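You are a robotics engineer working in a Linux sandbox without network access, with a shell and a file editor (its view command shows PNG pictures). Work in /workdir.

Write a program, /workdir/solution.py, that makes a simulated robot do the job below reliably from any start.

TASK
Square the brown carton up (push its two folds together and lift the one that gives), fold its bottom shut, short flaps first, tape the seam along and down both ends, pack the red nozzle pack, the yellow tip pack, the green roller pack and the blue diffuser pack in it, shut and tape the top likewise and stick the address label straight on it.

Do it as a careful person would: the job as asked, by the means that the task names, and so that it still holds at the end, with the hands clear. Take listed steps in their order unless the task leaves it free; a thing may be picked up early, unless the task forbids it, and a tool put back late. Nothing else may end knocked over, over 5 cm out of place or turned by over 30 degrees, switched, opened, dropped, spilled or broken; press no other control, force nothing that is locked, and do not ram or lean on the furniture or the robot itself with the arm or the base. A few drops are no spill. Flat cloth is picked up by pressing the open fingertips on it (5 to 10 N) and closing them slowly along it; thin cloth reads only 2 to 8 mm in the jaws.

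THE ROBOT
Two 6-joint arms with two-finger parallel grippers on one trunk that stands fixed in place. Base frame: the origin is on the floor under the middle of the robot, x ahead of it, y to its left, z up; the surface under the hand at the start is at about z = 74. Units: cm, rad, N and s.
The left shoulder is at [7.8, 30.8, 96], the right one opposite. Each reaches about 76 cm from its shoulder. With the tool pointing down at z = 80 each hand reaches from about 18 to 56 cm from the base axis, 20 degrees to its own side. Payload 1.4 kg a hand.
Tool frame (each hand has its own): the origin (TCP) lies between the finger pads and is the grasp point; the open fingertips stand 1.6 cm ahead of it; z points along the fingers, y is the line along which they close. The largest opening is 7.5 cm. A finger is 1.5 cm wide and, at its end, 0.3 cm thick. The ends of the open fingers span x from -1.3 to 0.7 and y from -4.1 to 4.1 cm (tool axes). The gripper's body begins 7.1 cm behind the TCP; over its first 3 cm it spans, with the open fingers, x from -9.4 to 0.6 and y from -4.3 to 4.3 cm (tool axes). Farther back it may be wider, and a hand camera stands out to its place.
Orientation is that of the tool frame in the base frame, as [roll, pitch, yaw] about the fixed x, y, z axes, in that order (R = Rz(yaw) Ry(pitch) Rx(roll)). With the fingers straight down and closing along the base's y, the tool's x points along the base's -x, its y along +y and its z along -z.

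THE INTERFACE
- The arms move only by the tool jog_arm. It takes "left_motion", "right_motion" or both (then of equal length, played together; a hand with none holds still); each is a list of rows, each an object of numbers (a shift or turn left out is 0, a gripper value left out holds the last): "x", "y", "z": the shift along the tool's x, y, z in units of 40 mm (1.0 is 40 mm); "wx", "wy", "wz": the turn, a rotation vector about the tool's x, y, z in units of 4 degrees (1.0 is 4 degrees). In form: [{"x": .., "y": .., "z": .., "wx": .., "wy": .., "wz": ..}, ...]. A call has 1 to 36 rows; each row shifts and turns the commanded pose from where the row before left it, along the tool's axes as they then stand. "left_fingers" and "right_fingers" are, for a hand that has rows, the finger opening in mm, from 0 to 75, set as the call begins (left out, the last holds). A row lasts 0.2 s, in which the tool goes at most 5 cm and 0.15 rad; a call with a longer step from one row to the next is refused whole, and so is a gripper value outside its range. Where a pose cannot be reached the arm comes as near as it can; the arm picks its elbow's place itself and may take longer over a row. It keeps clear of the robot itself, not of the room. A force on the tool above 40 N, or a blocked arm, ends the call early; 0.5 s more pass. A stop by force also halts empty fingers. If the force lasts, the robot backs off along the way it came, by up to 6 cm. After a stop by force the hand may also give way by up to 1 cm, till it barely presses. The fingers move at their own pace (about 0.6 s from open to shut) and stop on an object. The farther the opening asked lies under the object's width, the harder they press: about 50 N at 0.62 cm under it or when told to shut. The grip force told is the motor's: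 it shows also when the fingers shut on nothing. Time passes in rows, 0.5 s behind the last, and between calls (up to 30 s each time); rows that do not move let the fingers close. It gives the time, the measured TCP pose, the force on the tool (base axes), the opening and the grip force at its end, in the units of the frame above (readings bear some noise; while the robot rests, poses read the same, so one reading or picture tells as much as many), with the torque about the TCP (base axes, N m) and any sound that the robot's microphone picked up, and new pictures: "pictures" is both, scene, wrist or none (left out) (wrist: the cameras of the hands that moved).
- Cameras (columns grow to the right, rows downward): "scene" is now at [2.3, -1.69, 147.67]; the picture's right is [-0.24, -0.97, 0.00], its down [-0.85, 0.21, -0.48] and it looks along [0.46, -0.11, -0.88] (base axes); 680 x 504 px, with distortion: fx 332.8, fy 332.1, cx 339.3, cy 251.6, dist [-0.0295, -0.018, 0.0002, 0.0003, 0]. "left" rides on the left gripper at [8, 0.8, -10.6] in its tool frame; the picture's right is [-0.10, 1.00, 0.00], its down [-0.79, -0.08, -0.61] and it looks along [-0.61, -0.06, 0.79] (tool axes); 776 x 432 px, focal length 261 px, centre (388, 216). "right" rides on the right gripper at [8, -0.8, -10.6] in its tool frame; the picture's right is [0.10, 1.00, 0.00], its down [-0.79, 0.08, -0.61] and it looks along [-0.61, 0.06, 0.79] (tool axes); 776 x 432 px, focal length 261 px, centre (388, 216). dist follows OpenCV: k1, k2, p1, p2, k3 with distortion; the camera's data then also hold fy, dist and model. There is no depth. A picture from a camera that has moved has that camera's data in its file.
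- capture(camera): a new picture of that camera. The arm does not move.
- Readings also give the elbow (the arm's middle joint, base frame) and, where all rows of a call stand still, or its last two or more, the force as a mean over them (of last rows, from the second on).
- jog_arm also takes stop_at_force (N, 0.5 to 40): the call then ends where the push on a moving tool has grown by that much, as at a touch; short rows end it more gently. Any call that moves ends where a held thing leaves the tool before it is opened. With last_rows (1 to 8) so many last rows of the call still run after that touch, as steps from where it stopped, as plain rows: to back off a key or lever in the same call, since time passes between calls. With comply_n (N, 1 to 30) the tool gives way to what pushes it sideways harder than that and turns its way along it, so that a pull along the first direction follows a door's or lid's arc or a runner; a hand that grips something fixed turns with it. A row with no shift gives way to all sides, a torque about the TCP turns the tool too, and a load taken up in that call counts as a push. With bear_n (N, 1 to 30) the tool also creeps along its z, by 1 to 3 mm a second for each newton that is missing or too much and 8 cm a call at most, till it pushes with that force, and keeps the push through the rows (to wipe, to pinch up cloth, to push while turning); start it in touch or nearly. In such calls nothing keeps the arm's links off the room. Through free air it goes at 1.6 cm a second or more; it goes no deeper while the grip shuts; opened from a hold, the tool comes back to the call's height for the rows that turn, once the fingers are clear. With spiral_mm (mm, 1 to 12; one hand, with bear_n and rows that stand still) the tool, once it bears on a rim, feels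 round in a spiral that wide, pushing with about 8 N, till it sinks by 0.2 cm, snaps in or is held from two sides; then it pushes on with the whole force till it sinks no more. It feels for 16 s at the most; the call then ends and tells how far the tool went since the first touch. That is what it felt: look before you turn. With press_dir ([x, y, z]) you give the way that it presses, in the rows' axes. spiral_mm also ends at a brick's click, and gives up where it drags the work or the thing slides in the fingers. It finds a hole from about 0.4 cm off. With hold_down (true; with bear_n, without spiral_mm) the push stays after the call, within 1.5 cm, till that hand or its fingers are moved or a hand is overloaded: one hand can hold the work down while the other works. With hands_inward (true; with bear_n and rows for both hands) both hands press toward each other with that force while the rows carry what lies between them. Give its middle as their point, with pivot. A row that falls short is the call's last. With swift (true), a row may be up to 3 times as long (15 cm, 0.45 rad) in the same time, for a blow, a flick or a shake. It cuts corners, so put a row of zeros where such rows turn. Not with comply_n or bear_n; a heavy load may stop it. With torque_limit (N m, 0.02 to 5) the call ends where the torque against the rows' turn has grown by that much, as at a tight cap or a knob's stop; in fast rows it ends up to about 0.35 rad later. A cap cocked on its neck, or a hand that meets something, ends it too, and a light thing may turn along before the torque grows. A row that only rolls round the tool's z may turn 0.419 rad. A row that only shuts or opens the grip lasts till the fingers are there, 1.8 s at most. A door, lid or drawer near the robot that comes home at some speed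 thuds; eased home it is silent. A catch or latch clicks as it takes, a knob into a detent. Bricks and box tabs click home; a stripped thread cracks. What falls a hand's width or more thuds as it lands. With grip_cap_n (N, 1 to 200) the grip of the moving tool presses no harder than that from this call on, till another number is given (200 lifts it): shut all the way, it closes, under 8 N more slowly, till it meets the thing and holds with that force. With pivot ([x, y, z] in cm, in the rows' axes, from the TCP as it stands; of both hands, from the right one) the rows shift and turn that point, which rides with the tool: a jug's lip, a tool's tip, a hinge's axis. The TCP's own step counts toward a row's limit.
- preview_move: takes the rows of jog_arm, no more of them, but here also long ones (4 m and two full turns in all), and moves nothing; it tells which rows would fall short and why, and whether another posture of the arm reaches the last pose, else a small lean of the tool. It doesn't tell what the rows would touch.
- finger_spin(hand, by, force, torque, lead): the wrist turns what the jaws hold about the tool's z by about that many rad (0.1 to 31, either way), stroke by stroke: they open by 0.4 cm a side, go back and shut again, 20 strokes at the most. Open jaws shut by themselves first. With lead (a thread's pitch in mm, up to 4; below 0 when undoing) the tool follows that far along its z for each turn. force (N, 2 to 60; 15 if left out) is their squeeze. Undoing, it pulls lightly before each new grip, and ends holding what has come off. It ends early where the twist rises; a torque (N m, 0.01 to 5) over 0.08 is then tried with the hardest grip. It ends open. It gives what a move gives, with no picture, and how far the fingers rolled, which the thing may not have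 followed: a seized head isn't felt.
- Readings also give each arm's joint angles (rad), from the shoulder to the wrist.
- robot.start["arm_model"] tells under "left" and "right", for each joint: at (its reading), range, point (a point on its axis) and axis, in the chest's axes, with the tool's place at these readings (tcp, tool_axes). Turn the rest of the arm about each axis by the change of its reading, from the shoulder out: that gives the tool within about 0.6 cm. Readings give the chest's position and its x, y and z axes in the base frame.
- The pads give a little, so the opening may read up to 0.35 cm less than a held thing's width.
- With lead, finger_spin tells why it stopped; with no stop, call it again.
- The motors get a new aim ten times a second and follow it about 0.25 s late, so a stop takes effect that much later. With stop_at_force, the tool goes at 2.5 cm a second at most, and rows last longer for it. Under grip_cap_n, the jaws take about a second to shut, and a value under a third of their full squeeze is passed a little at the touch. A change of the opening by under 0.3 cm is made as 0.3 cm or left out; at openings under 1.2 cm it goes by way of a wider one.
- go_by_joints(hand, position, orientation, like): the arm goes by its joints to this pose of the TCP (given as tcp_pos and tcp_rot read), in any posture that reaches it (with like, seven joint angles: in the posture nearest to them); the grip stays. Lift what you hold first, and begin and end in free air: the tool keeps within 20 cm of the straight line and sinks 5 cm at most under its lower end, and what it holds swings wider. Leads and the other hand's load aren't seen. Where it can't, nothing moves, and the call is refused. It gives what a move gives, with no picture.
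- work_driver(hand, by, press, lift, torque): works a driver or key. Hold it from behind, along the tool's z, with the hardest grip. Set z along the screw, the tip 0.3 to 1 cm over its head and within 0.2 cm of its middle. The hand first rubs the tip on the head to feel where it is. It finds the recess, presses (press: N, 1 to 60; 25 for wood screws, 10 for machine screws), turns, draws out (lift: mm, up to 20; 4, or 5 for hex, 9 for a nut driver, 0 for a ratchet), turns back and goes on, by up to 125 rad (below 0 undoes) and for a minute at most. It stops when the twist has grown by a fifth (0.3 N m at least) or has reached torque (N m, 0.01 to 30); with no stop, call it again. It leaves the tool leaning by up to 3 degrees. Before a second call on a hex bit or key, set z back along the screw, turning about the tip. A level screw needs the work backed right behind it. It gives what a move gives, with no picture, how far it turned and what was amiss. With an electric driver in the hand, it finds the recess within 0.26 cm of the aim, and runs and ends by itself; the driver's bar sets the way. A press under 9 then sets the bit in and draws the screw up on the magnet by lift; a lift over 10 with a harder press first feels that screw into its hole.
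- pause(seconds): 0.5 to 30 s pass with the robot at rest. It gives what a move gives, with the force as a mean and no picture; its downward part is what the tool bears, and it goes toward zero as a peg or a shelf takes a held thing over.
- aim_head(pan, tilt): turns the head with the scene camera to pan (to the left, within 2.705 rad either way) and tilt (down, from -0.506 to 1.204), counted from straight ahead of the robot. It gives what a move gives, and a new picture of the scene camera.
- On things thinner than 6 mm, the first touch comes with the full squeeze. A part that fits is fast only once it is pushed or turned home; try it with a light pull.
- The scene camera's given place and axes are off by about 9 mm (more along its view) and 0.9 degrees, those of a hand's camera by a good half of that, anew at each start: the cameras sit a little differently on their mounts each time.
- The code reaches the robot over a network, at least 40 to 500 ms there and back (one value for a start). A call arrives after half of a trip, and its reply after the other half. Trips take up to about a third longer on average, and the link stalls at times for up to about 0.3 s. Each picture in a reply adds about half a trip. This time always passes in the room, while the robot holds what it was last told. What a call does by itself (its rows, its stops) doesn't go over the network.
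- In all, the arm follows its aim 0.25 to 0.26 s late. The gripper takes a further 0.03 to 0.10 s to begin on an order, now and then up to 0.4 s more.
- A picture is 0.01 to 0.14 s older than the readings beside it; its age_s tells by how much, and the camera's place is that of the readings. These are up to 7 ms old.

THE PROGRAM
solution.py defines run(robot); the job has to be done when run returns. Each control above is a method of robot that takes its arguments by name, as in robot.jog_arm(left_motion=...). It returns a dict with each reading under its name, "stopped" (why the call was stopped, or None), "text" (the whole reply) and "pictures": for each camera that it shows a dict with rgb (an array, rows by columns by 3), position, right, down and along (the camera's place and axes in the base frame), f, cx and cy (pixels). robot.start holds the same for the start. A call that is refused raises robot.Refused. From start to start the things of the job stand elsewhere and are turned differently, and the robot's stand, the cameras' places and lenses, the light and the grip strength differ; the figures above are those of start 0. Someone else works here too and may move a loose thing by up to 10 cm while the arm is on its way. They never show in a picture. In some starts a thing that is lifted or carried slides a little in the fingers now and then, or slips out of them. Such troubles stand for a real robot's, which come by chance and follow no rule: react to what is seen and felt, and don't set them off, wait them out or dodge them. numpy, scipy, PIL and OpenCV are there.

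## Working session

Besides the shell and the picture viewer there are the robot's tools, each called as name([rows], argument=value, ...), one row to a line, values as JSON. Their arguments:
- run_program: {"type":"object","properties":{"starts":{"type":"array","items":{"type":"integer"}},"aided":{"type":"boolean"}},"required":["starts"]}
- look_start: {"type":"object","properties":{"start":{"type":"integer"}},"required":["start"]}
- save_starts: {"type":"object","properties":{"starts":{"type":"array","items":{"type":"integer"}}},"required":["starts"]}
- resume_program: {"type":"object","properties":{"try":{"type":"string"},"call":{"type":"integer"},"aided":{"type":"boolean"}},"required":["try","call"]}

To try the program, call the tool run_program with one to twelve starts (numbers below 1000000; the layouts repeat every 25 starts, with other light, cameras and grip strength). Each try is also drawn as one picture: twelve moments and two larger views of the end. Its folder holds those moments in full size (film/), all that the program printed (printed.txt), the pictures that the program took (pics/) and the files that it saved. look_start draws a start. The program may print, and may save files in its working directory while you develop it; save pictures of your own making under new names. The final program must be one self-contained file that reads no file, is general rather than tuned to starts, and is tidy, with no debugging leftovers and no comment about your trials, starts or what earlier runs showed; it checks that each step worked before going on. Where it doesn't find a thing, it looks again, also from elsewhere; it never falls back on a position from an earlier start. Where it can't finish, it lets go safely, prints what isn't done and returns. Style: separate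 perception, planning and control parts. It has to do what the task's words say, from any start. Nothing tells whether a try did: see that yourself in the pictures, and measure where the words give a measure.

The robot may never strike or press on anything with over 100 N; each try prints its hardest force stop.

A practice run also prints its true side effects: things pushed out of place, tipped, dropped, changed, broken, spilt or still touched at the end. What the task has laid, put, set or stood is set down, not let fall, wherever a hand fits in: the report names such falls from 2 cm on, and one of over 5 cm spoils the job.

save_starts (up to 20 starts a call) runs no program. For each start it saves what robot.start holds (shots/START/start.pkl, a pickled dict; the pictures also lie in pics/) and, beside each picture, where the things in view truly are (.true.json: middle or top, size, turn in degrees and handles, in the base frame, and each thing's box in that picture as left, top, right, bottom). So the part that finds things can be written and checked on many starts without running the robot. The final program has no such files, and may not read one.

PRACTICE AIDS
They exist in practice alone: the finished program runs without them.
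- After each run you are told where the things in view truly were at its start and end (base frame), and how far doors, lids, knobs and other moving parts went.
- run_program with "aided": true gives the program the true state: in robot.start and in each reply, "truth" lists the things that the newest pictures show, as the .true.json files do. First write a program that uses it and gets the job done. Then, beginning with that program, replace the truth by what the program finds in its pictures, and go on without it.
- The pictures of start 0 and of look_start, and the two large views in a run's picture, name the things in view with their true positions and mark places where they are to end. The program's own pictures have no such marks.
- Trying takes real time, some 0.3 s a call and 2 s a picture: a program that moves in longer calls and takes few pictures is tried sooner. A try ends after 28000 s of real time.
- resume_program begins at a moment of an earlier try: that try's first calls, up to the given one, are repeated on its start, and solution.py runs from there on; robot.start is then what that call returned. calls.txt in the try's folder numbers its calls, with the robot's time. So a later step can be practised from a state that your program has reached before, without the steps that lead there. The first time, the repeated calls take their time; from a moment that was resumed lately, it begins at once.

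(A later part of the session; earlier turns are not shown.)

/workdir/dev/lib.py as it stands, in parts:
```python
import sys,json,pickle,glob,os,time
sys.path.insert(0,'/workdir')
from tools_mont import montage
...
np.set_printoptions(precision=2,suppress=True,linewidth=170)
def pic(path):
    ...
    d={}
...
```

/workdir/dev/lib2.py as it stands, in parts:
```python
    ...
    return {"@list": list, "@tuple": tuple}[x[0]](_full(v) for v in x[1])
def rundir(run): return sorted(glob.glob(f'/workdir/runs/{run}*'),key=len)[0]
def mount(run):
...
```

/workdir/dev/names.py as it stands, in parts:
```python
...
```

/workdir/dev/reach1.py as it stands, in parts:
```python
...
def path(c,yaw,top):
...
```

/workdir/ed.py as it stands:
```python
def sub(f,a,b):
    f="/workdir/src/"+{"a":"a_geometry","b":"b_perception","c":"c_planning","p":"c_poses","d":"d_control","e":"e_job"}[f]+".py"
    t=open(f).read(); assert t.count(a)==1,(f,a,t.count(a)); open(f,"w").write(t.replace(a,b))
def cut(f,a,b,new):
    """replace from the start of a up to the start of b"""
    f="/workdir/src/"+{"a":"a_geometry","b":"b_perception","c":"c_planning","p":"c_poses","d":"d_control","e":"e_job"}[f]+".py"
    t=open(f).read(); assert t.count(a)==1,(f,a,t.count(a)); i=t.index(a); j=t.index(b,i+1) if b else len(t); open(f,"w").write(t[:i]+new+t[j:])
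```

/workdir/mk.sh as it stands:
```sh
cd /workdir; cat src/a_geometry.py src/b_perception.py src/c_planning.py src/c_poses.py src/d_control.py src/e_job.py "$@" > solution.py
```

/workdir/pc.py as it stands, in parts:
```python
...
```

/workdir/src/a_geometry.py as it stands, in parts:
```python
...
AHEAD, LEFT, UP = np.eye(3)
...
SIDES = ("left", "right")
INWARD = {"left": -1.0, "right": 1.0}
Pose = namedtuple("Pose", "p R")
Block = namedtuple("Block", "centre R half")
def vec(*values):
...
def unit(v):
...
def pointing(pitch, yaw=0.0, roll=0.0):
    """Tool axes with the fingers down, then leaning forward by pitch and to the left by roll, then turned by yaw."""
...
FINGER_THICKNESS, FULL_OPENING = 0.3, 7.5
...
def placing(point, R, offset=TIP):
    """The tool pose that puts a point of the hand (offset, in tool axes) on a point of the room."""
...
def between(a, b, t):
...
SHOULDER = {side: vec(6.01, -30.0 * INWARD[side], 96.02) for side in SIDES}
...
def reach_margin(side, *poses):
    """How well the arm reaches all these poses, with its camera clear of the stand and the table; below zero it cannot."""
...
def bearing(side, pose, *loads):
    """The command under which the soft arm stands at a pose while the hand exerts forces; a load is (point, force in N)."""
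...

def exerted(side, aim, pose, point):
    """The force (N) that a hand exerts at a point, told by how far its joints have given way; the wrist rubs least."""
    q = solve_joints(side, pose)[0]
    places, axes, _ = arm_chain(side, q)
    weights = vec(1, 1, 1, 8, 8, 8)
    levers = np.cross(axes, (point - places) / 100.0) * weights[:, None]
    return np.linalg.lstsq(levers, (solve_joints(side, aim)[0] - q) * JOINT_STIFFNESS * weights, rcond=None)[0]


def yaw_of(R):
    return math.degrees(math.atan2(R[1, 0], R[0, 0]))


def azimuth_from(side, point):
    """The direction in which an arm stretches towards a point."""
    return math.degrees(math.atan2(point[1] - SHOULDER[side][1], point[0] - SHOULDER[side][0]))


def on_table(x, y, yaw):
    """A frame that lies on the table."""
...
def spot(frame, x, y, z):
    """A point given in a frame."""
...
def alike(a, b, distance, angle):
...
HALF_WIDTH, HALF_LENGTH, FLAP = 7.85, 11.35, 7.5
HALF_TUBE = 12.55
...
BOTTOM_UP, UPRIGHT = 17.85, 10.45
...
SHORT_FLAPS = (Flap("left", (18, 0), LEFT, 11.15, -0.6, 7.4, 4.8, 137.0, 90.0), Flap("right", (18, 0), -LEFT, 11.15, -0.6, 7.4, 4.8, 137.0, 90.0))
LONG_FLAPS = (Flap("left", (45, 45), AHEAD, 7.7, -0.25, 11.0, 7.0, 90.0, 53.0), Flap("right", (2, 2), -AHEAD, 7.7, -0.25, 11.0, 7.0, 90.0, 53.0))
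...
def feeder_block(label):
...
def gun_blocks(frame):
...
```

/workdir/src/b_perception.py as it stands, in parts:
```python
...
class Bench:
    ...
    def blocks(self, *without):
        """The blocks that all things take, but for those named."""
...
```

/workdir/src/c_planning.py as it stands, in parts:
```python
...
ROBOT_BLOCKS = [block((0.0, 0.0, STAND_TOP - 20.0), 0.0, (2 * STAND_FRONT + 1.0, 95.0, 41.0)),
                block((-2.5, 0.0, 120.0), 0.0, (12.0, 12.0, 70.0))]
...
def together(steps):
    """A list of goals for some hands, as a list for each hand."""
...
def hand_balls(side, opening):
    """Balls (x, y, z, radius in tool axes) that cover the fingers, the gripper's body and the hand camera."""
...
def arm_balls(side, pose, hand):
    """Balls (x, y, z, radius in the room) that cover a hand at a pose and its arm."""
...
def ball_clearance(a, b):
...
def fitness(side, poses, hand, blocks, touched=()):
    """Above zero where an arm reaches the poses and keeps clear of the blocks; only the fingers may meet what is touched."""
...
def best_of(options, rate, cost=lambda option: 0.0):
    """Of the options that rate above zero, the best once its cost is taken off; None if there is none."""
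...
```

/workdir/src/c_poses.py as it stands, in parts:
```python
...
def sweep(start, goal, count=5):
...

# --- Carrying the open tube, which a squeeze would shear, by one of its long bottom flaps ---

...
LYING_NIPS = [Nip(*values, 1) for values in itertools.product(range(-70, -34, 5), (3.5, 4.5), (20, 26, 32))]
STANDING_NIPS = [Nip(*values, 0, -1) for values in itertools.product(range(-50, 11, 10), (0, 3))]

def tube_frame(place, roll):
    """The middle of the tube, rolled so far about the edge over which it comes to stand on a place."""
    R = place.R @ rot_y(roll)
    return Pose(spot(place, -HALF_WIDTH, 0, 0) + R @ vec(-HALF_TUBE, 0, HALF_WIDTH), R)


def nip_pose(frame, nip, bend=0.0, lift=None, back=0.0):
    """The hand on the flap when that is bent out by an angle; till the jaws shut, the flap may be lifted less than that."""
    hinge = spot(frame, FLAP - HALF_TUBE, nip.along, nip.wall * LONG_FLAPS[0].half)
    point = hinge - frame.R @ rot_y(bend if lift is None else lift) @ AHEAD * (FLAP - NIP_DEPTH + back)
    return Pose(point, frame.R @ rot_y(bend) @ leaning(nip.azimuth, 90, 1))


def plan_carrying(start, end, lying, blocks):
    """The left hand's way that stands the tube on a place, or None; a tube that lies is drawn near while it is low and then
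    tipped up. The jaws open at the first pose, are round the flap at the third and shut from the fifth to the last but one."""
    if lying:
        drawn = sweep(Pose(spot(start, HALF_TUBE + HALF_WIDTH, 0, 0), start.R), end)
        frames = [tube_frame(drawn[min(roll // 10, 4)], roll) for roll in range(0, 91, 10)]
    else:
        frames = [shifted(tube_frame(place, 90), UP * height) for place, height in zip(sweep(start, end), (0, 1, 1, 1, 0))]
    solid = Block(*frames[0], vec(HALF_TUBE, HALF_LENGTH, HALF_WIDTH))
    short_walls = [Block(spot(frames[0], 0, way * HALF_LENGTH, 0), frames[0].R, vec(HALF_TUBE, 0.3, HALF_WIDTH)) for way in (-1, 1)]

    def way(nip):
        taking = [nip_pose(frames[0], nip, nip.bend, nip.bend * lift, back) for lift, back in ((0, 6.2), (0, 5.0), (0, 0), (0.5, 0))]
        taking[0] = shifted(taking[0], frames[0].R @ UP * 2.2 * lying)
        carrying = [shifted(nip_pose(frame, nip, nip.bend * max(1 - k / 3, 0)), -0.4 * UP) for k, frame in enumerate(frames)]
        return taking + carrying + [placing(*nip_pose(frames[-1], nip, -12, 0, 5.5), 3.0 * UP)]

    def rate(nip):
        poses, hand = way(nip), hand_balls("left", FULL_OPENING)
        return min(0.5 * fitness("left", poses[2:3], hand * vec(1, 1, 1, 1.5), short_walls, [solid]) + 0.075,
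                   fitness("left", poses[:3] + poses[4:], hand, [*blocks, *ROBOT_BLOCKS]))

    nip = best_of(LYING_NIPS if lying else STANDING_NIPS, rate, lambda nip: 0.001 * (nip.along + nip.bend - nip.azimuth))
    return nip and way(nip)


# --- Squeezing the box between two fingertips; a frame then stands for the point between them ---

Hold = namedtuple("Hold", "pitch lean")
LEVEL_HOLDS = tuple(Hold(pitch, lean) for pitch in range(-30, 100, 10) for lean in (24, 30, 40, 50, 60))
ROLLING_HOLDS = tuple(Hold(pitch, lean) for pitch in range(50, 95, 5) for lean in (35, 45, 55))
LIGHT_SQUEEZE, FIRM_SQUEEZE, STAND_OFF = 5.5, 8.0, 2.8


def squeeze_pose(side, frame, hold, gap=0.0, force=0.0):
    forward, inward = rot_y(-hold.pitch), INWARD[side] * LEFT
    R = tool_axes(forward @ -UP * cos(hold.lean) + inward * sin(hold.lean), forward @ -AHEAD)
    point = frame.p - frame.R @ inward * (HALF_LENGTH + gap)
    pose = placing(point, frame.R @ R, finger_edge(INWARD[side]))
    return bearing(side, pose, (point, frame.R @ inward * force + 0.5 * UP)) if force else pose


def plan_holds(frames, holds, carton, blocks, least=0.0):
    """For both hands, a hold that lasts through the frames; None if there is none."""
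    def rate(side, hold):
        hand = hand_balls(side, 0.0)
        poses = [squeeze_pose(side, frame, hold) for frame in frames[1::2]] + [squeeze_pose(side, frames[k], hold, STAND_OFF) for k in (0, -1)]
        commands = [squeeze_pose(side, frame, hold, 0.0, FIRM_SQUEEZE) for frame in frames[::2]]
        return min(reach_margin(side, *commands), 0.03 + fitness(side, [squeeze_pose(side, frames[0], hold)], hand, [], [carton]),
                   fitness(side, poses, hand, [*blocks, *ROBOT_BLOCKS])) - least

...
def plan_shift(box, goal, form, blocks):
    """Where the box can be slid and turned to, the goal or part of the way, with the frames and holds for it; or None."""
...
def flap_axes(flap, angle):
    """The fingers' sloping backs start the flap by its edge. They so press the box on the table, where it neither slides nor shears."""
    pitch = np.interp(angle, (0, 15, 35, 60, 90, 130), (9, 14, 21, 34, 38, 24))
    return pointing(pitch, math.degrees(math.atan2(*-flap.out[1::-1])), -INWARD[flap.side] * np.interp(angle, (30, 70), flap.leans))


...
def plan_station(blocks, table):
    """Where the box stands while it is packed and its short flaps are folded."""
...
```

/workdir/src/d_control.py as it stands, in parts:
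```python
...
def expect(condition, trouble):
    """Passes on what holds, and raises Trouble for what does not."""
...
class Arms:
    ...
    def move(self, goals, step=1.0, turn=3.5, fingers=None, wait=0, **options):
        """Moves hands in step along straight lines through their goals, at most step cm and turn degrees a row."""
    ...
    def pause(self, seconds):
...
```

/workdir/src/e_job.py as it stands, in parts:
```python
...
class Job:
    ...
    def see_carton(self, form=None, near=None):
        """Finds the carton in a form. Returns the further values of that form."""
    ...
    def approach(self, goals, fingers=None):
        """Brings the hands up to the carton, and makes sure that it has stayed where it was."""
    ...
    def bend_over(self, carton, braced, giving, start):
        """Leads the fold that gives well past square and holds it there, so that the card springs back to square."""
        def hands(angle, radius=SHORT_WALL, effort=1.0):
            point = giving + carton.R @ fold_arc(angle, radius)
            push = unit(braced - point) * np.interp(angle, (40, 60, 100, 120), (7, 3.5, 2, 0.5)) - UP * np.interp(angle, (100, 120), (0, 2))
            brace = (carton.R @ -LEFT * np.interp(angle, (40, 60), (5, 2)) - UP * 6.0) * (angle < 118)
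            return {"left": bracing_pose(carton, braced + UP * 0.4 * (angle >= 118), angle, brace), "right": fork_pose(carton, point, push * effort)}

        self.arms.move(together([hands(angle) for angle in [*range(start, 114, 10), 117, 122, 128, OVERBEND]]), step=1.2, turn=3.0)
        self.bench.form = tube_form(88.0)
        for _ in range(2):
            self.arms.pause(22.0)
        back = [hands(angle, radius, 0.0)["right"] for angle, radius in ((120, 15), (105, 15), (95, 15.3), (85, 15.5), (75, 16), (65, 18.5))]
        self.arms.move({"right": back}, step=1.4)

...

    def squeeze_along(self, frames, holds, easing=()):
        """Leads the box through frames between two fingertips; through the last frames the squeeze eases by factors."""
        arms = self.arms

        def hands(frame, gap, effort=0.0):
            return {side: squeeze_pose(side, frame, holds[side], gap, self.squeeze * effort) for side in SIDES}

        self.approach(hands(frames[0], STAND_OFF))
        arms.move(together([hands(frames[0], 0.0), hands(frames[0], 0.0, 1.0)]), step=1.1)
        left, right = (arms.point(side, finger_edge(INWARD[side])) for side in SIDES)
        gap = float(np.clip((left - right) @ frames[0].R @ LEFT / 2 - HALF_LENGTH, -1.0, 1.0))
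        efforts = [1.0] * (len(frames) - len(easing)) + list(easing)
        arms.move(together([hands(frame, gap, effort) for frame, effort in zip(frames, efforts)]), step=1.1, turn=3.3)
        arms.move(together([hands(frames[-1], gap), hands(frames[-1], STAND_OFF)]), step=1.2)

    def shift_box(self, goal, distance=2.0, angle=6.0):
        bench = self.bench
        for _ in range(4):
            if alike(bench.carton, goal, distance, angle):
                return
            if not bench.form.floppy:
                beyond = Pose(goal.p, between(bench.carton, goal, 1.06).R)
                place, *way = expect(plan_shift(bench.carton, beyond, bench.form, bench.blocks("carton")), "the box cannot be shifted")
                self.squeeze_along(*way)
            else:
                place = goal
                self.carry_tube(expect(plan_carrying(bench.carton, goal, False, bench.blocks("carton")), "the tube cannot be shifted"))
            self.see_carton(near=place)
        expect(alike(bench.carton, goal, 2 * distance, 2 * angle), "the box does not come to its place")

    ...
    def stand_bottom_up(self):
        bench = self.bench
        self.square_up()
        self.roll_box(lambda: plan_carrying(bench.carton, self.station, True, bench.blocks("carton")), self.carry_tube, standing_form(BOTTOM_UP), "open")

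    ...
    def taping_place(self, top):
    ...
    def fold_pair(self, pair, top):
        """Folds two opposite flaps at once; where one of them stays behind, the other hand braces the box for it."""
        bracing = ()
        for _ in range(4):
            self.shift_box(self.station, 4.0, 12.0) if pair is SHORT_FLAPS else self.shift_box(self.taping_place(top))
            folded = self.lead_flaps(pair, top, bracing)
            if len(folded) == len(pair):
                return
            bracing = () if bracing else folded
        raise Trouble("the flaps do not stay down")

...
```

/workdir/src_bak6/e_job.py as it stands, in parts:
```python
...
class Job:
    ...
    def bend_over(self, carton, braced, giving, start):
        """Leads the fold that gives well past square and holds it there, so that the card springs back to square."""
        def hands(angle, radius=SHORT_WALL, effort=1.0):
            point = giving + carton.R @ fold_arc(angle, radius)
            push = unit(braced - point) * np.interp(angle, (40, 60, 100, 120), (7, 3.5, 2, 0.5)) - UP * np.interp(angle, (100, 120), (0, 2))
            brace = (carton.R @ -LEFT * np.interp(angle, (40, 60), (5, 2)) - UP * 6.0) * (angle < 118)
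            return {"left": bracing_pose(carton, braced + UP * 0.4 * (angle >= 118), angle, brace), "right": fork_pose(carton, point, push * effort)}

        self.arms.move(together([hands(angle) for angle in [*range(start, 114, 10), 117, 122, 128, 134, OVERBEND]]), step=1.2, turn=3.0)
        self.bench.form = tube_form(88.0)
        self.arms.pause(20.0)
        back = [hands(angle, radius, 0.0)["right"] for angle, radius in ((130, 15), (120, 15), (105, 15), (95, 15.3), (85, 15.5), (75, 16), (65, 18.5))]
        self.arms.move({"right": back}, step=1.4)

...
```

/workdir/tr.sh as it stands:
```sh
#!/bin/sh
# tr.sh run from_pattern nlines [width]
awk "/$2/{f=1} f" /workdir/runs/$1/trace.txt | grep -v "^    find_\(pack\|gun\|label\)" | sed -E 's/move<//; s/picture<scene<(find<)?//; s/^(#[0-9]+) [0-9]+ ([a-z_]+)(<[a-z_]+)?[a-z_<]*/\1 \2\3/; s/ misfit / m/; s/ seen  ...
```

```bash
cd /workdir; cat > /tmp/ed2.py <<'E'
import sys; sys.path.insert(0,'/workdir')
from ed import sub,cut
sub('e','        for _ in range(2):\n            self.arms.pause(22.0)\n','        self.arms.pause(20.0)\n')
cut('p','# --- Carrying the open tube','def tube_frame','''# --- The open tube, which a squeeze on its walls would shear: it is stood up by its upper long flap, and shifted by two corners ---

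# How the left hand nips the flap: from where, how far left of its middle, and how far it bends the flap out at first.
Nip = namedtuple("Nip", "azimuth along bend")
NIP_DEPTH = 2.3
NIPS = [Nip(*values) for values in itertools.product(range(-70, -34, 5), (3.5, 4.5), (20, 26, 32))]


''')
sub('p','nip.along, nip.wall * LONG_FLAPS[0].half)','nip.along, LONG_FLAPS[0].half)')
cut('p','def plan_carrying','    solid = Block(*frames[0]','''def plan_standing_up(start, end, blocks):
    """The left hand's way that draws the lying tube near while it is low and then tips it up on a place, or None. The jaws
    open at the first pose, are round the flap at the third and shut from the fifth to the last but one."""
    drawn = sweep(Pose(spot(start, HALF_TUBE + HALF_WIDTH, 0, 0), start.R), end)
    frames = [tube_frame(drawn[min(roll // 10, 4)], roll) for roll in range(0, 91, 10)]
''')
sub('p','frames[0].R @ UP * 2.2 * lying)','UP * 2.2)')
sub('p','best_of(LYING_NIPS if lying else STANDING_NIPS, rate,','best_of(NIPS, rate,')
sub('p','''    return nip and way(nip)

''','''    return nip and way(nip)


CUPPED, CUP_STAND_OFF, CUP_FORCE = 9.6, 7.5, 4.2


def cup_pose(side, box, lean, gap=0.0, force=0.0):
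    """The open jaws round one of the two corners of the standing tube that tend to be sharp."""
    inward = box.R @ unit(vec(-HALF_WIDTH, HALF_LENGTH, 0)) * INWARD[side]
    point = box.p - inward * (CUPPED + gap) + UP * (BOTTOM_UP - 3.0)
    return bearing(side, placing(point, pointing(54, azimuth_of(inward), lean)), (point, inward * force))


def plan_cupping(box, goal, blocks):
    """The frames along which the standing tube goes to a goal, or part of the way, and each hand's sideways lean; or None."""
    def rate(side, lean):
        poses = [cup_pose(side, frame, lean, *state) for frame in frames[::2] for state in ((CUP_STAND_OFF,), (0.0, CUP_FORCE))]
        return fitness(side, poses, hand_balls(side, FULL_OPENING), [*blocks, *ROBOT_BLOCKS])

    for part in (1.0, 0.5):
        frames = sweep(box, between(box, goal, part))
        leans = {side: best_of(range(-56, 57, 7), functools.partial(rate, side), lambda lean: 0.002 * abs(lean) + 1e-6) for side in SIDES}
        if None not in leans.values():
            return frames, leans
    return None

''')
sub('p','lambda lean: 0.002 * abs(lean) + 1e-6)','lambda lean: 0.002 * abs(lean))')
sub('p','math.degrees(math.atan2(*-flap.out[1::-1]))','azimuth_of(-flap.out)')
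cut('a','def exerted','def yaw_of','''def azimuth_of(way):
    return math.degrees(math.atan2(way[1], way[0]))


''')
sub('a','    return math.degrees(math.atan2(R[1, 0], R[0, 0]))','    return azimuth_of(R[:, 0])')
sub('a','    return math.degrees(math.atan2(point[1] - SHOULDER[side][1], point[0] - SHOULDER[side][0]))','    return azimuth_of(point - SHOULDER[side])')
sub('e','plan_carrying(bench.carton, self.station, True, bench.blocks("carton"))','plan_standing_up(bench.carton, self.station, bench.blocks("carton"))')
cut('e','            if not bench.form.floppy:','        expect(alike(bench.carton, goal, 2 * distance','''            beyond = Pose(goal.p, between(bench.carton, goal, 1.06).R)
            place, *way = expect(plan_shift(bench.carton, beyond, bench.form, bench.blocks("carton")), "the box cannot be shifted")
            self.squeeze_along(*way)
            self.see_carton(near=place)
''')
sub('e','    def squeeze_along(self','''    def true_up(self):
        """Pushes the standing tube's sharp corners together, past square, so that it springs back to square at the station."""
        bench = self.bench
        frames, leans = expect(plan_cupping(bench.carton, self.station, bench.blocks("carton")), "the tube's corners are out of reach")

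        def hands(frame, *state):
            return {side: cup_pose(side, frame, leans[side], *state) for side in SIDES}

        self.approach(hands(frames[0], CUP_STAND_OFF), dict.fromkeys(SIDES, FULL_OPENING))
        self.arms.move(together([hands(frames[0], 1.0)] + [hands(frame, 0.0, CUP_FORCE) for frame in frames]), step=1.0, wait=3)
        self.arms.move(together([hands(frames[-1], 1.0), hands(frames[-1], CUP_STAND_OFF)]), step=1.2)
        self.see_carton(near=frames[-1])

    def squeeze_along(self''')
sub('e','''            self.shift_box(self.station, 4.0, 12.0) if pair is SHORT_FLAPS else self.shift_box(self.taping_place(top))
''','''            if pair is LONG_FLAPS:
                self.shift_box(self.taping_place(top))
            else:
                self.true_up() if top == BOTTOM_UP else self.shift_box(self.station, 4.0, 12.0)
''')
E
python3 /tmp/ed2.py; grep -n "floppy" src/*.py; grep -n "^Form\|Form(" src/b_perception.py; ./mk.sh; cd dev; cat > t_cup.py <<'E'
from lib2 import *
for b in ((36,-4,0),(38,-4,0),(42.5,-3.5,0),(42.5,-3.5,15),(42.5,-3.5,-15),(47,-4,0),(47,4,0),(47,4,10),(51,-4,0),(51,-4,15)):
    box=on_table(*b); r=plan_cupping(box,box,[])
    print(b, r and r[1], r and [round(reach_margin(s,cup_pose(s,box,r[1][s],CUP_STAND_OFF)),2) for s in SIDES])
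E
python3 t_cup.py
```

```text
src/b_perception.py:329:Form = namedtuple("Form", "shape more solid firm floppy", defaults=[8.8, False])
329:Form = namedtuple("Form", "shape more solid firm floppy", defaults=[8.8, False])
330:FLAT = Form(flat_shape, (), flat_block)
331:LYING = Form(lying_shape, (), lambda frame: block_on(frame, (BOTTOM_UP, 2 * HALF_LENGTH, 2 * HALF_WIDTH)))
337:    return Form(tube_shape, (lean,), lambda frame: block_on(frame, size, y=over / 2))
343:    return Form(standing_shape(top), angles, lambda frame: box_block(frame, top + FLAP * cos(min(angles))), top / 2 + 3.2,
348:    return Form(standing_shape(top), (), lambda frame: box_block(frame, top), top / 2 + 3.2)
(36, -4, 0) None None
(38, -4, 0) None None
(42.5, -3.5, 0) None None
(42.5, -3.5, 15) None None
(42.5, -3.5, -15) None None
(47, -4, 0) None None
(47, 4, 0) None None
(47, 4, 10) None None
(51, -4, 0) None None
(51, -4, 15) None None
```

```bash
cd /workdir/dev; cat > t_cup.py <<'E'
from lib2 import *
for b in ((38,-4,0),(42.5,-3.5,0),(47,-4,0)):
    box=on_table(*b)
    for s in SIDES:
      for st in ((CUP_STAND_OFF,),(0,CUP_FORCE)):
        print(b,s,st,[float(round(reach_margin(s,cup_pose(s,box,l,*st)),2)) for l in range(-75,76,15)])
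E
python3 t_cup.py
```

```text
(38, -4, 0) left (7.5,) [0.13, 0.2, 0.22, 0.23, 0.24, 0.25, 0.23, 0.16, 0.1, 0.04, -0.11]
(38, -4, 0) left (0, 4.2) [0.3, 0.44, 0.61, 0.62, 0.57, 0.52, 0.47, 0.42, 0.38, 0.34, 0.09]
(38, -4, 0) right (7.5,) [-0.51, -0.98, -0.91, -0.69, -0.5, -0.68, -0.77, -0.86, -0.96, -1.07, -1.21]
(38, -4, 0) right (0, 4.2) [-0.78, -0.69, -0.56, -0.42, -0.29, -0.28, -0.74, -0.84, -0.95, -1.05, -1.15]
(42.5, -3.5, 0) left (7.5,) [0.12, 0.29, 0.46, 0.56, 0.5, 0.41, 0.32, 0.23, 0.15, 0.08, -0.17]
(42.5, -3.5, 0) left (0, 4.2) [0.26, 0.4, 0.57, 0.76, 0.72, 0.65, 0.58, 0.51, 0.44, 0.39, 0.07]
(42.5, -3.5, 0) right (7.5,) [-0.62, -1.04, -0.86, -0.66, -0.57, -0.66, -0.75, -1.02, -1.26, -1.45, -1.58]
(42.5, -3.5, 0) right (0, 4.2) [-0.69, -0.66, -0.55, -0.42, -0.3, -0.61, -0.72, -0.83, -1.0, -1.2, -1.34]
(47, -4, 0) left (7.5,) [0.13, 0.29, 0.46, 0.65, 0.66, 0.56, 0.46, 0.35, 0.26, 0.19, -0.09]
(47, -4, 0) left (0, 4.2) [0.25, 0.39, 0.55, 0.74, 0.91, 0.82, 0.73, 0.65, 0.57, 0.5, 0.13]
(47, -4, 0) right (7.5,) [-0.62, -1.04, -0.87, -0.67, -0.56, -0.82, -1.12, -1.39, -1.63, -1.81, -1.95]
(47, -4, 0) right (0, 4.2) [-0.79, -0.71, -0.59, -0.46, -0.5, -0.61, -0.81, -1.1, -1.35, -1.55, -1.69]
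```

```bash
cd /workdir; cat > /tmp/ed3.py <<'E'
import sys; sys.path.insert(0,'/workdir')
from ed import sub,cut
cut('p','CUPPED, CUP_STAND_OFF, CUP_FORCE','# --- Squeezing the box between','''CUPPED, CUP_STAND_OFF, CUP_FORCE = 9.9, 7.5, 3.0
DIAGONAL = unit(vec(HALF_WIDTH, -HALF_LENGTH, 0))
CUP_AXES = {"left": pointing(48, azimuth_of(DIAGONAL)), "right": pointing(6, azimuth_of(DIAGONAL), 26)}


def cup_pose(side, box, gap=0.0, force=0.0):
    """The open jaws round the flaps at one of the two corners of the standing tube that tend to be sharp."""
    inward = box.R @ DIAGONAL * -INWARD[side]
    point = box.p - inward * (CUPPED + gap) + UP * (BOTTOM_UP + 3.0)
    return bearing(side, placing(point, box.R @ CUP_AXES[side]), (point, inward * force))


''')
sub('e','''        frames, leans = expect(plan_cupping(bench.carton, self.station, bench.blocks("carton")), "the tube's corners are out of reach")
''','''        frames = sweep(bench.carton, self.station)
''')
sub('e','cup_pose(side, frame, leans[side], *state)','cup_pose(side, frame, *state)')
sub('b','Form = namedtuple("Form", "shape more solid firm floppy", defaults=[8.8, False])','Form = namedtuple("Form", "shape more solid firm", defaults=[8.8])')
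sub('b',''', top / 2 + 3.2,
                top == BOTTOM_UP and not folded)''',', top / 2 + 3.2)')
E
python3 /tmp/ed3.py; sed -n 324,330p src/b_perception.py; ./mk.sh; cd dev; cat > t_cup.py <<'E'
from lib2 import *
for b in ((35,-4,0),(38,-4,0),(42.5,-3.5,0),(42.5,-3.5,15),(42.5,-3.5,-15),(47,-4,0),(47,4,0),(47,4,10),(51,-4,0),(51,-4,15)):
    box=on_table(*b)
    print(b,[float(round(reach_margin(s,cup_pose(s,box,*st)),2)) for s in SIDES for st in ((CUP_STAND_OFF,),(0,CUP_FORCE))], round(ball_clearance(*[arm_balls(s,cup_pose(s,box,0,3),hand_balls(s,7.5)) for s in SIDES]),1))
from layouts import *
print([tuple(int(v) for v in plan_station([feeder_block(L['label']),L['leaflet']]+gun_blocks(L['gun']),L['table']).p[:2]) for L in map(layout,range(25))])
E
python3 t_cup.py
```

```text
    return search(view, label_evidence(view), label_shape, middles[:4], range(-80, 81, 10))


# A state of the carton: its shape, the expected further values of that shape, the block that it takes at a frame, a height
# at which its ends are firm enough to be squeezed, and whether it stands with no flap folded to keep it square.
Form = namedtuple("Form", "shape more solid firm", defaults=[8.8])
FLAT = Form(flat_shape, (), flat_block)
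(35, -4, 0) [0.54, 0.72, 0.82, 0.7] 8.5
(38, -4, 0) [0.59, 0.79, 0.79, 0.73] 8.4
(42.5, -3.5, 0) [0.69, 0.91, 0.73, 0.76] 8.3
(42.5, -3.5, 15) [0.63, 0.87, 0.34, 0.66] 8.1
(42.5, -3.5, -15) [0.88, 0.96, 0.67, 0.48] 8.3
(47, -4, 0) [0.83, 1.07, 0.44, 0.68] 8.1
(47, 4, 0) [0.8, 0.97, 0.34, 0.47] 8.0
(47, 4, 10) [0.67, 0.88, 0.05, 0.29] 8.0
(51, -4, 0) [0.97, 1.16, 0.15, 0.39] 7.9
(51, -4, 15) [0.84, 1.14, -0.29, 0.09] 7.9
[(43, -4), (44, -3), (42, -4), (42, -4), (40, -4), (42, -4), (45, -2), (41, -4), (44, -3), (43, -5), (42, -4), (39, -4), (44, -3), (42, -4), (42, -4), (38, -4), (47, 0), (43, -4), (44, -3), (42, -4), (44, -3), (42, -4), (42, -4), (42, -4), (42, -4)]
```

```bash
cd /workdir; python3 - <<'E'
import sys; sys.path.insert(0,'/workdir')
from ed import sub
sub('b','''the block that it takes at a frame, a height
# at which its ends are firm enough to be squeezed, and whether it stands with no flap folded to keep it square.''','''the block that it takes at a frame, and a
# height at which its ends are firm enough to be squeezed.''')
E
./mkdev.py 4 095_start5 3
```

```text
resume /workdir/runs/095_start5 call 95
```

resume_program(try="095_start5", call=95, aided=true)

```text
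start 5: the program ran to its end; ended at 529 s after 135 calls; force stops 0; side effects: none; picture: runs/101_start5/film.png
truly, at the start (base frame, cm): brown carton middle [43.0, -13.4, 74.2], turned -96.0 degrees; red nozzle pack middle [39.0, 21.1, 75.5], turned -96.0 degrees; brown carton inside top [38.5, -13.0, 81.8], turned -96.0 degrees; yellow tip pack middle [34.0, 10.4, 75.4], turned -117.0 degrees; green roller pack middle [51.1, 8.7, 75.6], turned 92.0 degrees; blue diffuser pack middle [47.7, 25.8, 75.5], turned -115.0 degrees; address label middle [67.2, 13.6, 81.5], turned -99.0 degrees; brown carton left bottom flap middle [34.9, -9.1, 74.8], turned to 0.0 degrees (shut 90.0, open 0.0); brown carton front bottom flap middle [34.1, -12.5, 74.2], turned to 0.0 degrees (shut 90.0, open 0.0); brown carton left wall middle [43.3, -9.9, 74.8], turned to 2.0 degrees (shut 90.0, open 0.0); brown carton back bottom flap middle [32.7, -27.5, 75.1], turned to 0.0 degrees (shut 90.0, open 0.0); brown carton back wall middle [41.5, -28.3, 75.1], turned to 178.0 degrees (shut 90.0, open 0.0); brown carton left top flap middle [51.8, -10.7, 74.8], turned to 0.0 degrees (shut 90.0, open 0.0); brown carton front top flap middle [51.8, -14.3, 74.2], turned to 0.0 degrees (shut 90.0, open 0.0); brown carton back top flap middle [50.4, -29.2, 75.1], turned to 0.0 degrees (shut 90.0, open 0.0); red tape gun middle [56.8, -42.5, 76.9], turned 15.0 degrees
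truly, at the end (base frame, cm): brown carton middle [39.9, -15.0, 86.6], turned -29.0 degrees; red nozzle pack middle [63.1, 37.1, 75.5], turned -175.0 degrees; brown carton inside top [43.7, -8.3, 91.1], turned -29.0 degrees; yellow tip pack middle [50.8, 38.3, 75.4], turned 95.0 degrees; green roller pack middle [51.0, 30.1, 75.6], turned -16.0 degrees; blue diffuser pack middle [41.0, 37.6, 75.5], turned 95.0 degrees; address label middle [67.2, 13.6, 81.5], turned -99.0 degrees; brown carton front bottom flap middle [41.8, -11.7, 91.7], turned to 90.2 degrees (shut 90.0, open 0.0); red tape gun middle [54.2, -34.4, 76.9], turned 57.0 degrees
truly, parts that move: brown carton left bottom flap turns from 90 (shut) to 0 (open) degrees: 0 at the start, 0 to 146.6 on the way, 90 at the end; brown carton front bottom flap turns from 90 (shut) to 0 (open) degrees: 0 at the start, -1.5 to 90.3 on the way, 90.2 at the end; brown carton left wall turns from 90 (shut) to 0 (open) degrees: 2 at the start, 2 to 134.3 on the way, 87.9 at the end; brown carton back bottom flap turns from 90 (shut) to 0 (open) degrees: 0 at the start, -20 to 90.3 on the way, 90.3 at the end; brown carton back wall turns from 90 (shut) to 0 (open) degrees: 178 at the start, 45.7 to 178 on the way, 92.1 at the end; brown carton left top flap turns from 90 (shut) to 0 (open) degrees: 0 at the start, 0 to 0 on the way, -0 at the end; brown carton front top flap turns from 90 (shut) to 0 (open) degrees: 0 at the start, -0.3 to 4.7 on the way, 1.2 at the end; brown carton back top flap turns from 90 (shut) to 0 (open) degrees: 0 at the start, -1.2 to 1 on the way, 0.4 at the end
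HALTED before laying it over | 529 s, 230 calls, 23 pics | []
```

```bash
cd /workdir; ./tr.sh 101_start5 "STEP 3" 130 170 | grep -v "settle\|travel"
```

```text
=== STEP 3 folding its bottom shut at call 95
--- attempt fold_pair at call 95
#98 see_carton PIC
    find_carton  [42.5 -1.3 -0.1 10.3 -4.4  1.9 -1.5] m0.05 s0.96
#99 true_up<fold_pair L[36.5 4.8 96.6] F[-1 3 0] g7.5 R[46. -11.5 96.2] F[2 0 0] g7.5 | C=[34.1 -5.1 86.6],-105,t90 | lB=5 | th=120 | fT=1
#100 true_up<fold_pair L[31.7 11.1 95.9] F[1 -1 0] g7.5 R[51.3 -18.6 96.2] F[-1 0 0] g7.5 | C=[33.9 -3.8 86.6],-98,t90 | lB=2 | th=98
#101 see_carton PIC | rT=-0
    find_carton  [42.  -4.8 -5.6 -2.9  5.5  0.3  0.6] m0.03 s0.97
#104 see_carton PIC
    find_carton  [41.8 -5.  -7.6 -1.2  5.5 -0.2  3.1] m0.01 s0.95
#105 lead_flaps<fold_pair L[42.5 4.9 98.4] F[1 2 3] R[40.3 -14.3 98.3] F[0 -3 3] | lB=25 | rB=24 | th=94
#106 lead_flaps<fold_pair L[42.3 3.5 97.2] F[2 2 3] R[40.6 -12.8 97.1] F[-4 -5 2] | lB=43 | rB=42
#107 lead_flaps<fold_pair L[42.4 2.6 95.5] F[-5 6 2] R[40.9 -11.8 95.5] F[-2 -4 4] | lB=62 | rB=59
#108 lead_flaps<fold_pair L[42.4 2.1 93.7] F[-4 6 5] R[41.2 -11.3 93.5] F[-4 -1 4] | lB=86 | rB=84
#109 lead_flaps<fold_pair L[42.6 1.7 91.3] F[0 -2 3] R[41.2 -11.3 91.3] F[1 0 3] | lB=113 | rB=110
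#110 lead_flaps<fold_pair L[42.3 2.8 88.6] F[-3 -1 0] R[40.9 -12.1 88.8] F[-2 2 1] | rB=139 | lB=143
#112 pause<lead_flaps
#113 lead_flaps<fold_pair L[43.2 10.3 99.7] F[1 -2 -1] R[40.1 -19.8 99.7] F[2 2 2] | lB=89 | rB=88
#114 see_carton PIC
    find_carton  [41.8 -4.7 -7.2 93.5 91.9 -2.5 -2.7] m0.01 s0.94
--- attempt fold_pair at call 114
#116 see_carton PIC
    find_carton  [41.9 -4.5 -6.7 93.  89.9 -3.  -1.1] m0.02 s0.96
#117 squeeze_along<shift_box L[43.3 7.3 87.5] F[1 5 2] R[39.1 -16.2 86.9] F[-1 -5 3]
#118 squeeze_along<shift_box L[33.7 -1.9 87.8] F[-6 4 1] R[54.1 -14.5 87.1] F[9 -5 -1] | C=[40.6 -14.4 86.6],-29,t90 | th=89
#119 squeeze_along<shift_box L[30.6 -0. 87. ] F[3 -2 -1] R[56.8 -15.7 86.7] F[-5 2 0]
#120 see_carton PIC
    find_carton  [44.7 -7.8 60.8 91.1 91.5 -3.6 -0.7] m0.01 s0.93
#124 see_carton PIC
    find_carton  [44.7 -7.9 61.3 90.1 90.  -4.6  0. ] m0.01 s0.93
#125 lead_flaps<fold_pair L[46.4 -2.3 98.3] F[2 4 3] R[41.9 -13.2 98.8] F[0 -4 4] | C=[40.9 -14.2 86.6],-25,t90 | bB=31 | fB=24
#126 lead_flaps<fold_pair L[46.1 -3.2 96.8] F[4 5 5] R[42.3 -12.2 97. ] F[-5 -6 2] | bB=48 | fB=43
#127 lead_flaps<fold_pair L[45.9 -3.9 95.5] F[1 4 7] R[42.7 -11.5 95.4] F[2 -3 7] | bB=64 | fB=62
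#128 lead_flaps<fold_pair L[45.6 -4.4 93.9] F[-1 4 7] R[42.8 -11.3 93.4] F[-1 -1 7] | bB=89 | fB=90
#129 lead_flaps<fold_pair L[45.6 -4.3 93.4] F[-4 4 13] R[42.8 -11.4 93.2] F[-1 -2 14]
#130 pause<lead_flaps
#131 lead_flaps<fold_pair L[49.5 2.7 99.4] F[0 0 -1] R[38.8 -18.3 100. ] F[1 0 1] | bB=53 | fB=53
#132 see_carton PIC
    find_carton  [44.7 -7.8 65.7 84.3 89.7 55.4 54.9] m0.02 s0.93
=== STEP 4 taping its bottom at call 132
--- attempt tape at call 132
#134 see_carton PIC
    find_carton  [44.4 -7.7 65.6 89.9 90.  54.8 53.4] m0.01 s0.91
#135 squeeze_along<shift_box L[33.4 -2.8 87.5] F[-6 4 2] R[54.9 -13.8 86.3] F[0 0 0] | C=[41.3 -14.7 86.8],-24,t90
#136 squeeze_along<shift_box L[33.5 -1.5 87.3] F[-5 1 0] R[53.5 -15. 86.4] F[7 -1 -2] | C=[39.9 -14.4 86.9],-30,t90
#137 squeeze_along<shift_box L[30.9 1. 86.6] F[1 -1 0] R[55.9 -16.6 86.4] F[-3 1 1]
#138 see_carton PIC
    find_carton  [43.9 -8.  59.5 91.2 93.3 54.9 52.9] m0.01 s0.95
#142 reach_for_gun<tow_gun PIC
#143 tow_gun<take_gun R[44.3 -47.6 77.5] F[0 -1 1] g6.0
#144 grip<tow_gun R[44.4 -47.8 77.6] F[-1 0 1] g2.2 | gun=[56.6 -41.8 77. ],18,t1
#145 tow_gun<take_gun R[48.5 -47. 77.7] F[-2 1 1] g2.2 | gun=[55.6 -35.5 77. ],52,t3 | carton leaflet=[88.4 -24.9 87.3],-90,t0
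#149 tow_gun<take_gun R[48.1 -46.2 77.7] F[-3 1 -1] g2.2
#150 grip<tow_gun R[48.3 -46.3 77.8] F[1 0 1] g5.0
#151 tow_gun<take_gun R[48.2 -46.2 82.2] F[0 -1 -1] g5.0
#153 see_gun PIC
#156 reach_for_gun<take_gun PIC
#157 take_gun<tape R[52.8 -40.7 76.2] F[0 0 1] g6.0
#158 grip<take_gun R[52.7 -40.7 76.1] F[0 -1 0] g2.2 | gun=[54.2 -34.2 76.9],57,t1
#159 take_gun<tape R[52.9 -40.5 84.2] F[-1 0 -6] g2.2 | gun=[54.3 -34.2 84.9],58,t1
#160 see_carton PIC
    find_carton  [43.9 -8.1 59.4 90.1 90.1 55.  58.3] m0.03 s0.95
#163 go<tape R[63. -18.4 110.2] F[-2 0 -5] g2.2 | gun=[64.4 -19.8 104.1],28,t91
#164 tape PIC
    find_roller  [ 0.8 -0.2 -2.  -5.2] m0.10 s0.68
#167 see_carton PIC
    find_carton  [44.2 -7.9 58.6 90.1 89.9 53.  59.7] m0.03 s0.70
#168 hold_flaps<tape L[40.4 -6.1 97.4] F[-1 0 1] g7.5
#169 hold_flaps<tape L[40.2 -5.7 95.6] F[0 0 8] g7.5 | fB=66 | bB=69
#170 hold_flaps<tape L[39.9 -5.6 93.8] F[-2 0 14] g7.4 | fB=87 | bB=90
#171 hold_flaps<tape L[39.7 -5.4 93.2] F[-3 0 23] g7.4
#172 grip<hold_flaps L[40.1 -4.7 93.1] F[-1 1 22] g4.0 | C=[39.5 -14.5 86.6],-31,t90
#173 see_shut_box<tape PIC
    find_carton  [44.1 -7.9 57.9] m0.01 s0.65
#174 go<tape_first_end R[61.7 -18.5 105.8] F[4 0 -4] g2.2 | gun=[62.3 -19.5 99.5],143,t91
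#175 go<tape_first_end R[61.8 -18.4 106.2] F[-3 0 -5] g2.2 | gun=[62.4 -19.6 99.9],141,t91
#176 go<tape_first_end R[59.6 -17. 106.3] F[-2 -2 -6] g2.2 HEARD rip | gun=[60.3 -18.5 100.2],144,t91
#177 go<tape_first_end R[59.2 -16.6 106.4] F[8 -4 -3] g2.2 | gun=[60. -18.2 100.2],141,t91
#178 go<tape_first_end R[59.2 -16.6 107.2] F[4 -3 -6] g2.2 | gun=[60. -18.2 101. ],144,t90
#179 go<tape_first_end R[59.2 -16.6 108.7] F[2 -3 -6] g2.2 HEARD rip | gun=[60. -18.1 102.5],144,t90
#180 go<tape_first_end R[59.1 -16.6 110.1] F[3 -4 -6] g2.2 HEARD rip | gun=[59.9 -18.1 104. ],143,t91
#181 go<tape_first_end R[59.9 -16.8 111.2] F[7 -1 -2] g2.2 | gun=[60.6 -18. 104.9],137,t91
#182 go<tape_seam R[59.8 -17.1 114.5] F[-8 1 -9] g2.2 | gun=[60.5 -18.1 108.3],136,t91
#183 go<tape_seam R[57.4 -15.7 113.7] F[0 0 -6] g2.2 | gun=[58.1 -17. 107.5],141,t91
#184 go<tape_seam R[57.4 -15.6 113.7] F[1 0 -3] g2.2
#185 go<tape_seam R[57.4 -15.6 112.6] F[4 -1 6] g2.2 HEARD rip | gun=[57.9 -16.7 106.5],139,t91
#186 go<roll R[56.2 -15.1 112.8] F[2 -1 3] g2.2 | gun=[57.1 -16.5 106.8],129,t91
#187 go<roll R[53.9 -13.7 113. ] F[2 0 3] g2.2 HEARD rip | gun=[54.9 -15.3 107. ],114,t91
#188 roll<tape_seam PIC
    find_roller_end  [-0.3  1.   0. ] m0.00 s0.78
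#189 go<roll R[52. -12.3 113.1] F[0 0 1] g2.2 HEARD rip | gun=[53.2 -13.9 107.3],6,t91
#190 go<roll R[48.9 -10.1 113.2] F[2 0 2] g2.2 HEARD rip | gun=[50.4 -12. 107.6],-27,t90
#191 roll<tape_seam PIC
    find_roller_end  [0.  0.4 0. ] m0.00 s1.04
#192 lift_left_hand<tape_seam L[40.1 -2.5 97.2] F[0 1 -1] g4.0
#194 go<roll R[45.3 -7.8 113.3] F[1 1 2] g2.2 HEARD rip | gun=[47.4 -10. 107.9],-30,t90
#195 roll<tape_seam PIC
    find_roller_end  [ 0. -0.  0.] m0.00 s1.06
#196 go<roll R[41.3 -5.1 113. ] F[5 2 3] g2.2 HEARD rip | gun=[44. -7.7 108.1],-31,t90
#197 go<roll R[37.1 -2.7 112.2] F[2 0 4] g2.2 HEARD rip | gun=[40.4 -5.6 107.9],-32,t90
#198 roll<tape_seam PIC
    find_roller_end  [ 0.1 -0.   0. ] m0.00 s1.20
#199 go<roll R[32.2 0.3 110.6] F[1 -1 1] g2.2 HEARD rip, rip | gun=[36.1 -2.9 107.2],-32,t90
#200 go<roll R[28.5 2.8 108.8] F[1 2 3] g2.2 HEARD rip | gun=[32.8 -0.8 106.2],-32,t90
#201 go<roll R[25.6 4.5 106.9] F[1 -1 1] g2.2 | gun=[30.2 0.9 105.1],-32,t89
#202 roll<tape_seam PIC
```

```bash
cd /workdir; ./tr.sh 101_start5 "#202 " 50 170 | grep -v "settle\|travel"; ls runs/101_start5/film | tail -4
```

```text
#202 roll<tape_seam PIC
    find_roller_end  [ 0.  -0.2  0. ] m0.00 s1.57
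#204 tape_seam<tape L[49.1 -5.2 93.6] F[2 -1 9]
#205 tape_seam<tape L[49.1 -5.1 93.4] F[2 -2 15]
#206 tape_seam<tape L[48.9 -5. 93. ] F[-1 0 20]
#207 go<tape_seam R[24.4 5.5 106.7] F[0 -1 2] g2.2 HEARD rip | gun=[28.9 1.8 104.9],-32,t89
#208 go<tape_seam R[23.2 6. 106.6] F[2 2 1] g2.2 HEARD rip | gun=[27.8 2.3 104.9],-32,t89
#209 go<tape_second_end R[22.9 6.6 107.8] F[0 0 -6] g2.2 | gun=[27.3 3.2 105.9],-31,t90
#210 go<tape_second_end R[19.9 8.1 107.8] F[1 -2 -5] g2.2 | gun=[24.4 4.6 105.8],-31,t90
#211 go<tape_second_end R[19.8 8.2 105.2] F[0 3 -3] g2.2 | gun=[24.3 4.7 103.2],-31,t90
#212 go<tape_second_end R[20. 8. 104.7] F[-1 2 -4] g2.2 | gun=[24.3 4.5 102.7],-31,t90
#213 go<tape_second_end R[21.5 6.9 104.8] F[-6 5 -4] g2.2 HEARD rip | C=[39.9 -15. 86.6],-29,t90 | gun=[25.6 3.5 103. ],-32,t90
#214 go<tape_second_end R[21.8 7. 104.9] F[-6 4 -3] g2.2
#215 go<tape_second_end R[21.8 7. 103.8] F[-6 2 -6] g2.2 | gun=[26. 3.7 101.9],-30,t91
#216 go<tape_second_end R[21.8 6.8 102.1] F[-5 0 -3] g2.2 | gun=[26. 3.5 100.2],-30,t91
#217 go<tape_second_end R[21.7 6.7 100. ] F[-6 3 -2] g2.2 | gun=[25.9 3.4 98.1],-30,t91
#218 go<tape_second_end R[23.9 5.4 102. ] F[-4 4 -5] g2.2 | gun=[27.8 2.2 99. ],-30,t91
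#219 go<tape_second_end R[25.8 4.2 103.6] F[-4 3 -3] g2.2 HEARD snap | gun=[29.3 1.4 99.9],-29,t91
#220 go<tape_second_end R[22.7 5.6 103.9] F[0 -3 -4] g2.2 | gun=[26.5 2.5 100.1],-31,t90
#221 lift_left_hand<tape L[48.8 -3.3 97.4] F[6 -3 0]
#225 put_gun<tape R[53.3 -40.5 79.6] F[0 1 -3] g2.2 | gun=[54.6 -34.3 80.3],57,t2
#226 put_gun<tape R[52.7 -40.6 76.2] F[-2 0 0] g2.2 | gun=[54.1 -34.3 77. ],57,t1
#227 grip<let_go R[52.7 -40.5 76.2] F[-1 0 1] g6.0
#228 put_gun<tape R[52.4 -40.5 82.9] F[-1 1 -1] g6.0
#230 see_shut_box<tape PIC
    find_carton  [44.1 -8.8 61.9] m0.04 s0.73
    taped_share  (np.float64(1.0), np.float64(3.0))
=== STEP 5 laying it over at call 230
HALTED before laying it over
08_410s.png
09_459s.png
10_490s.png
11_529s.png
```

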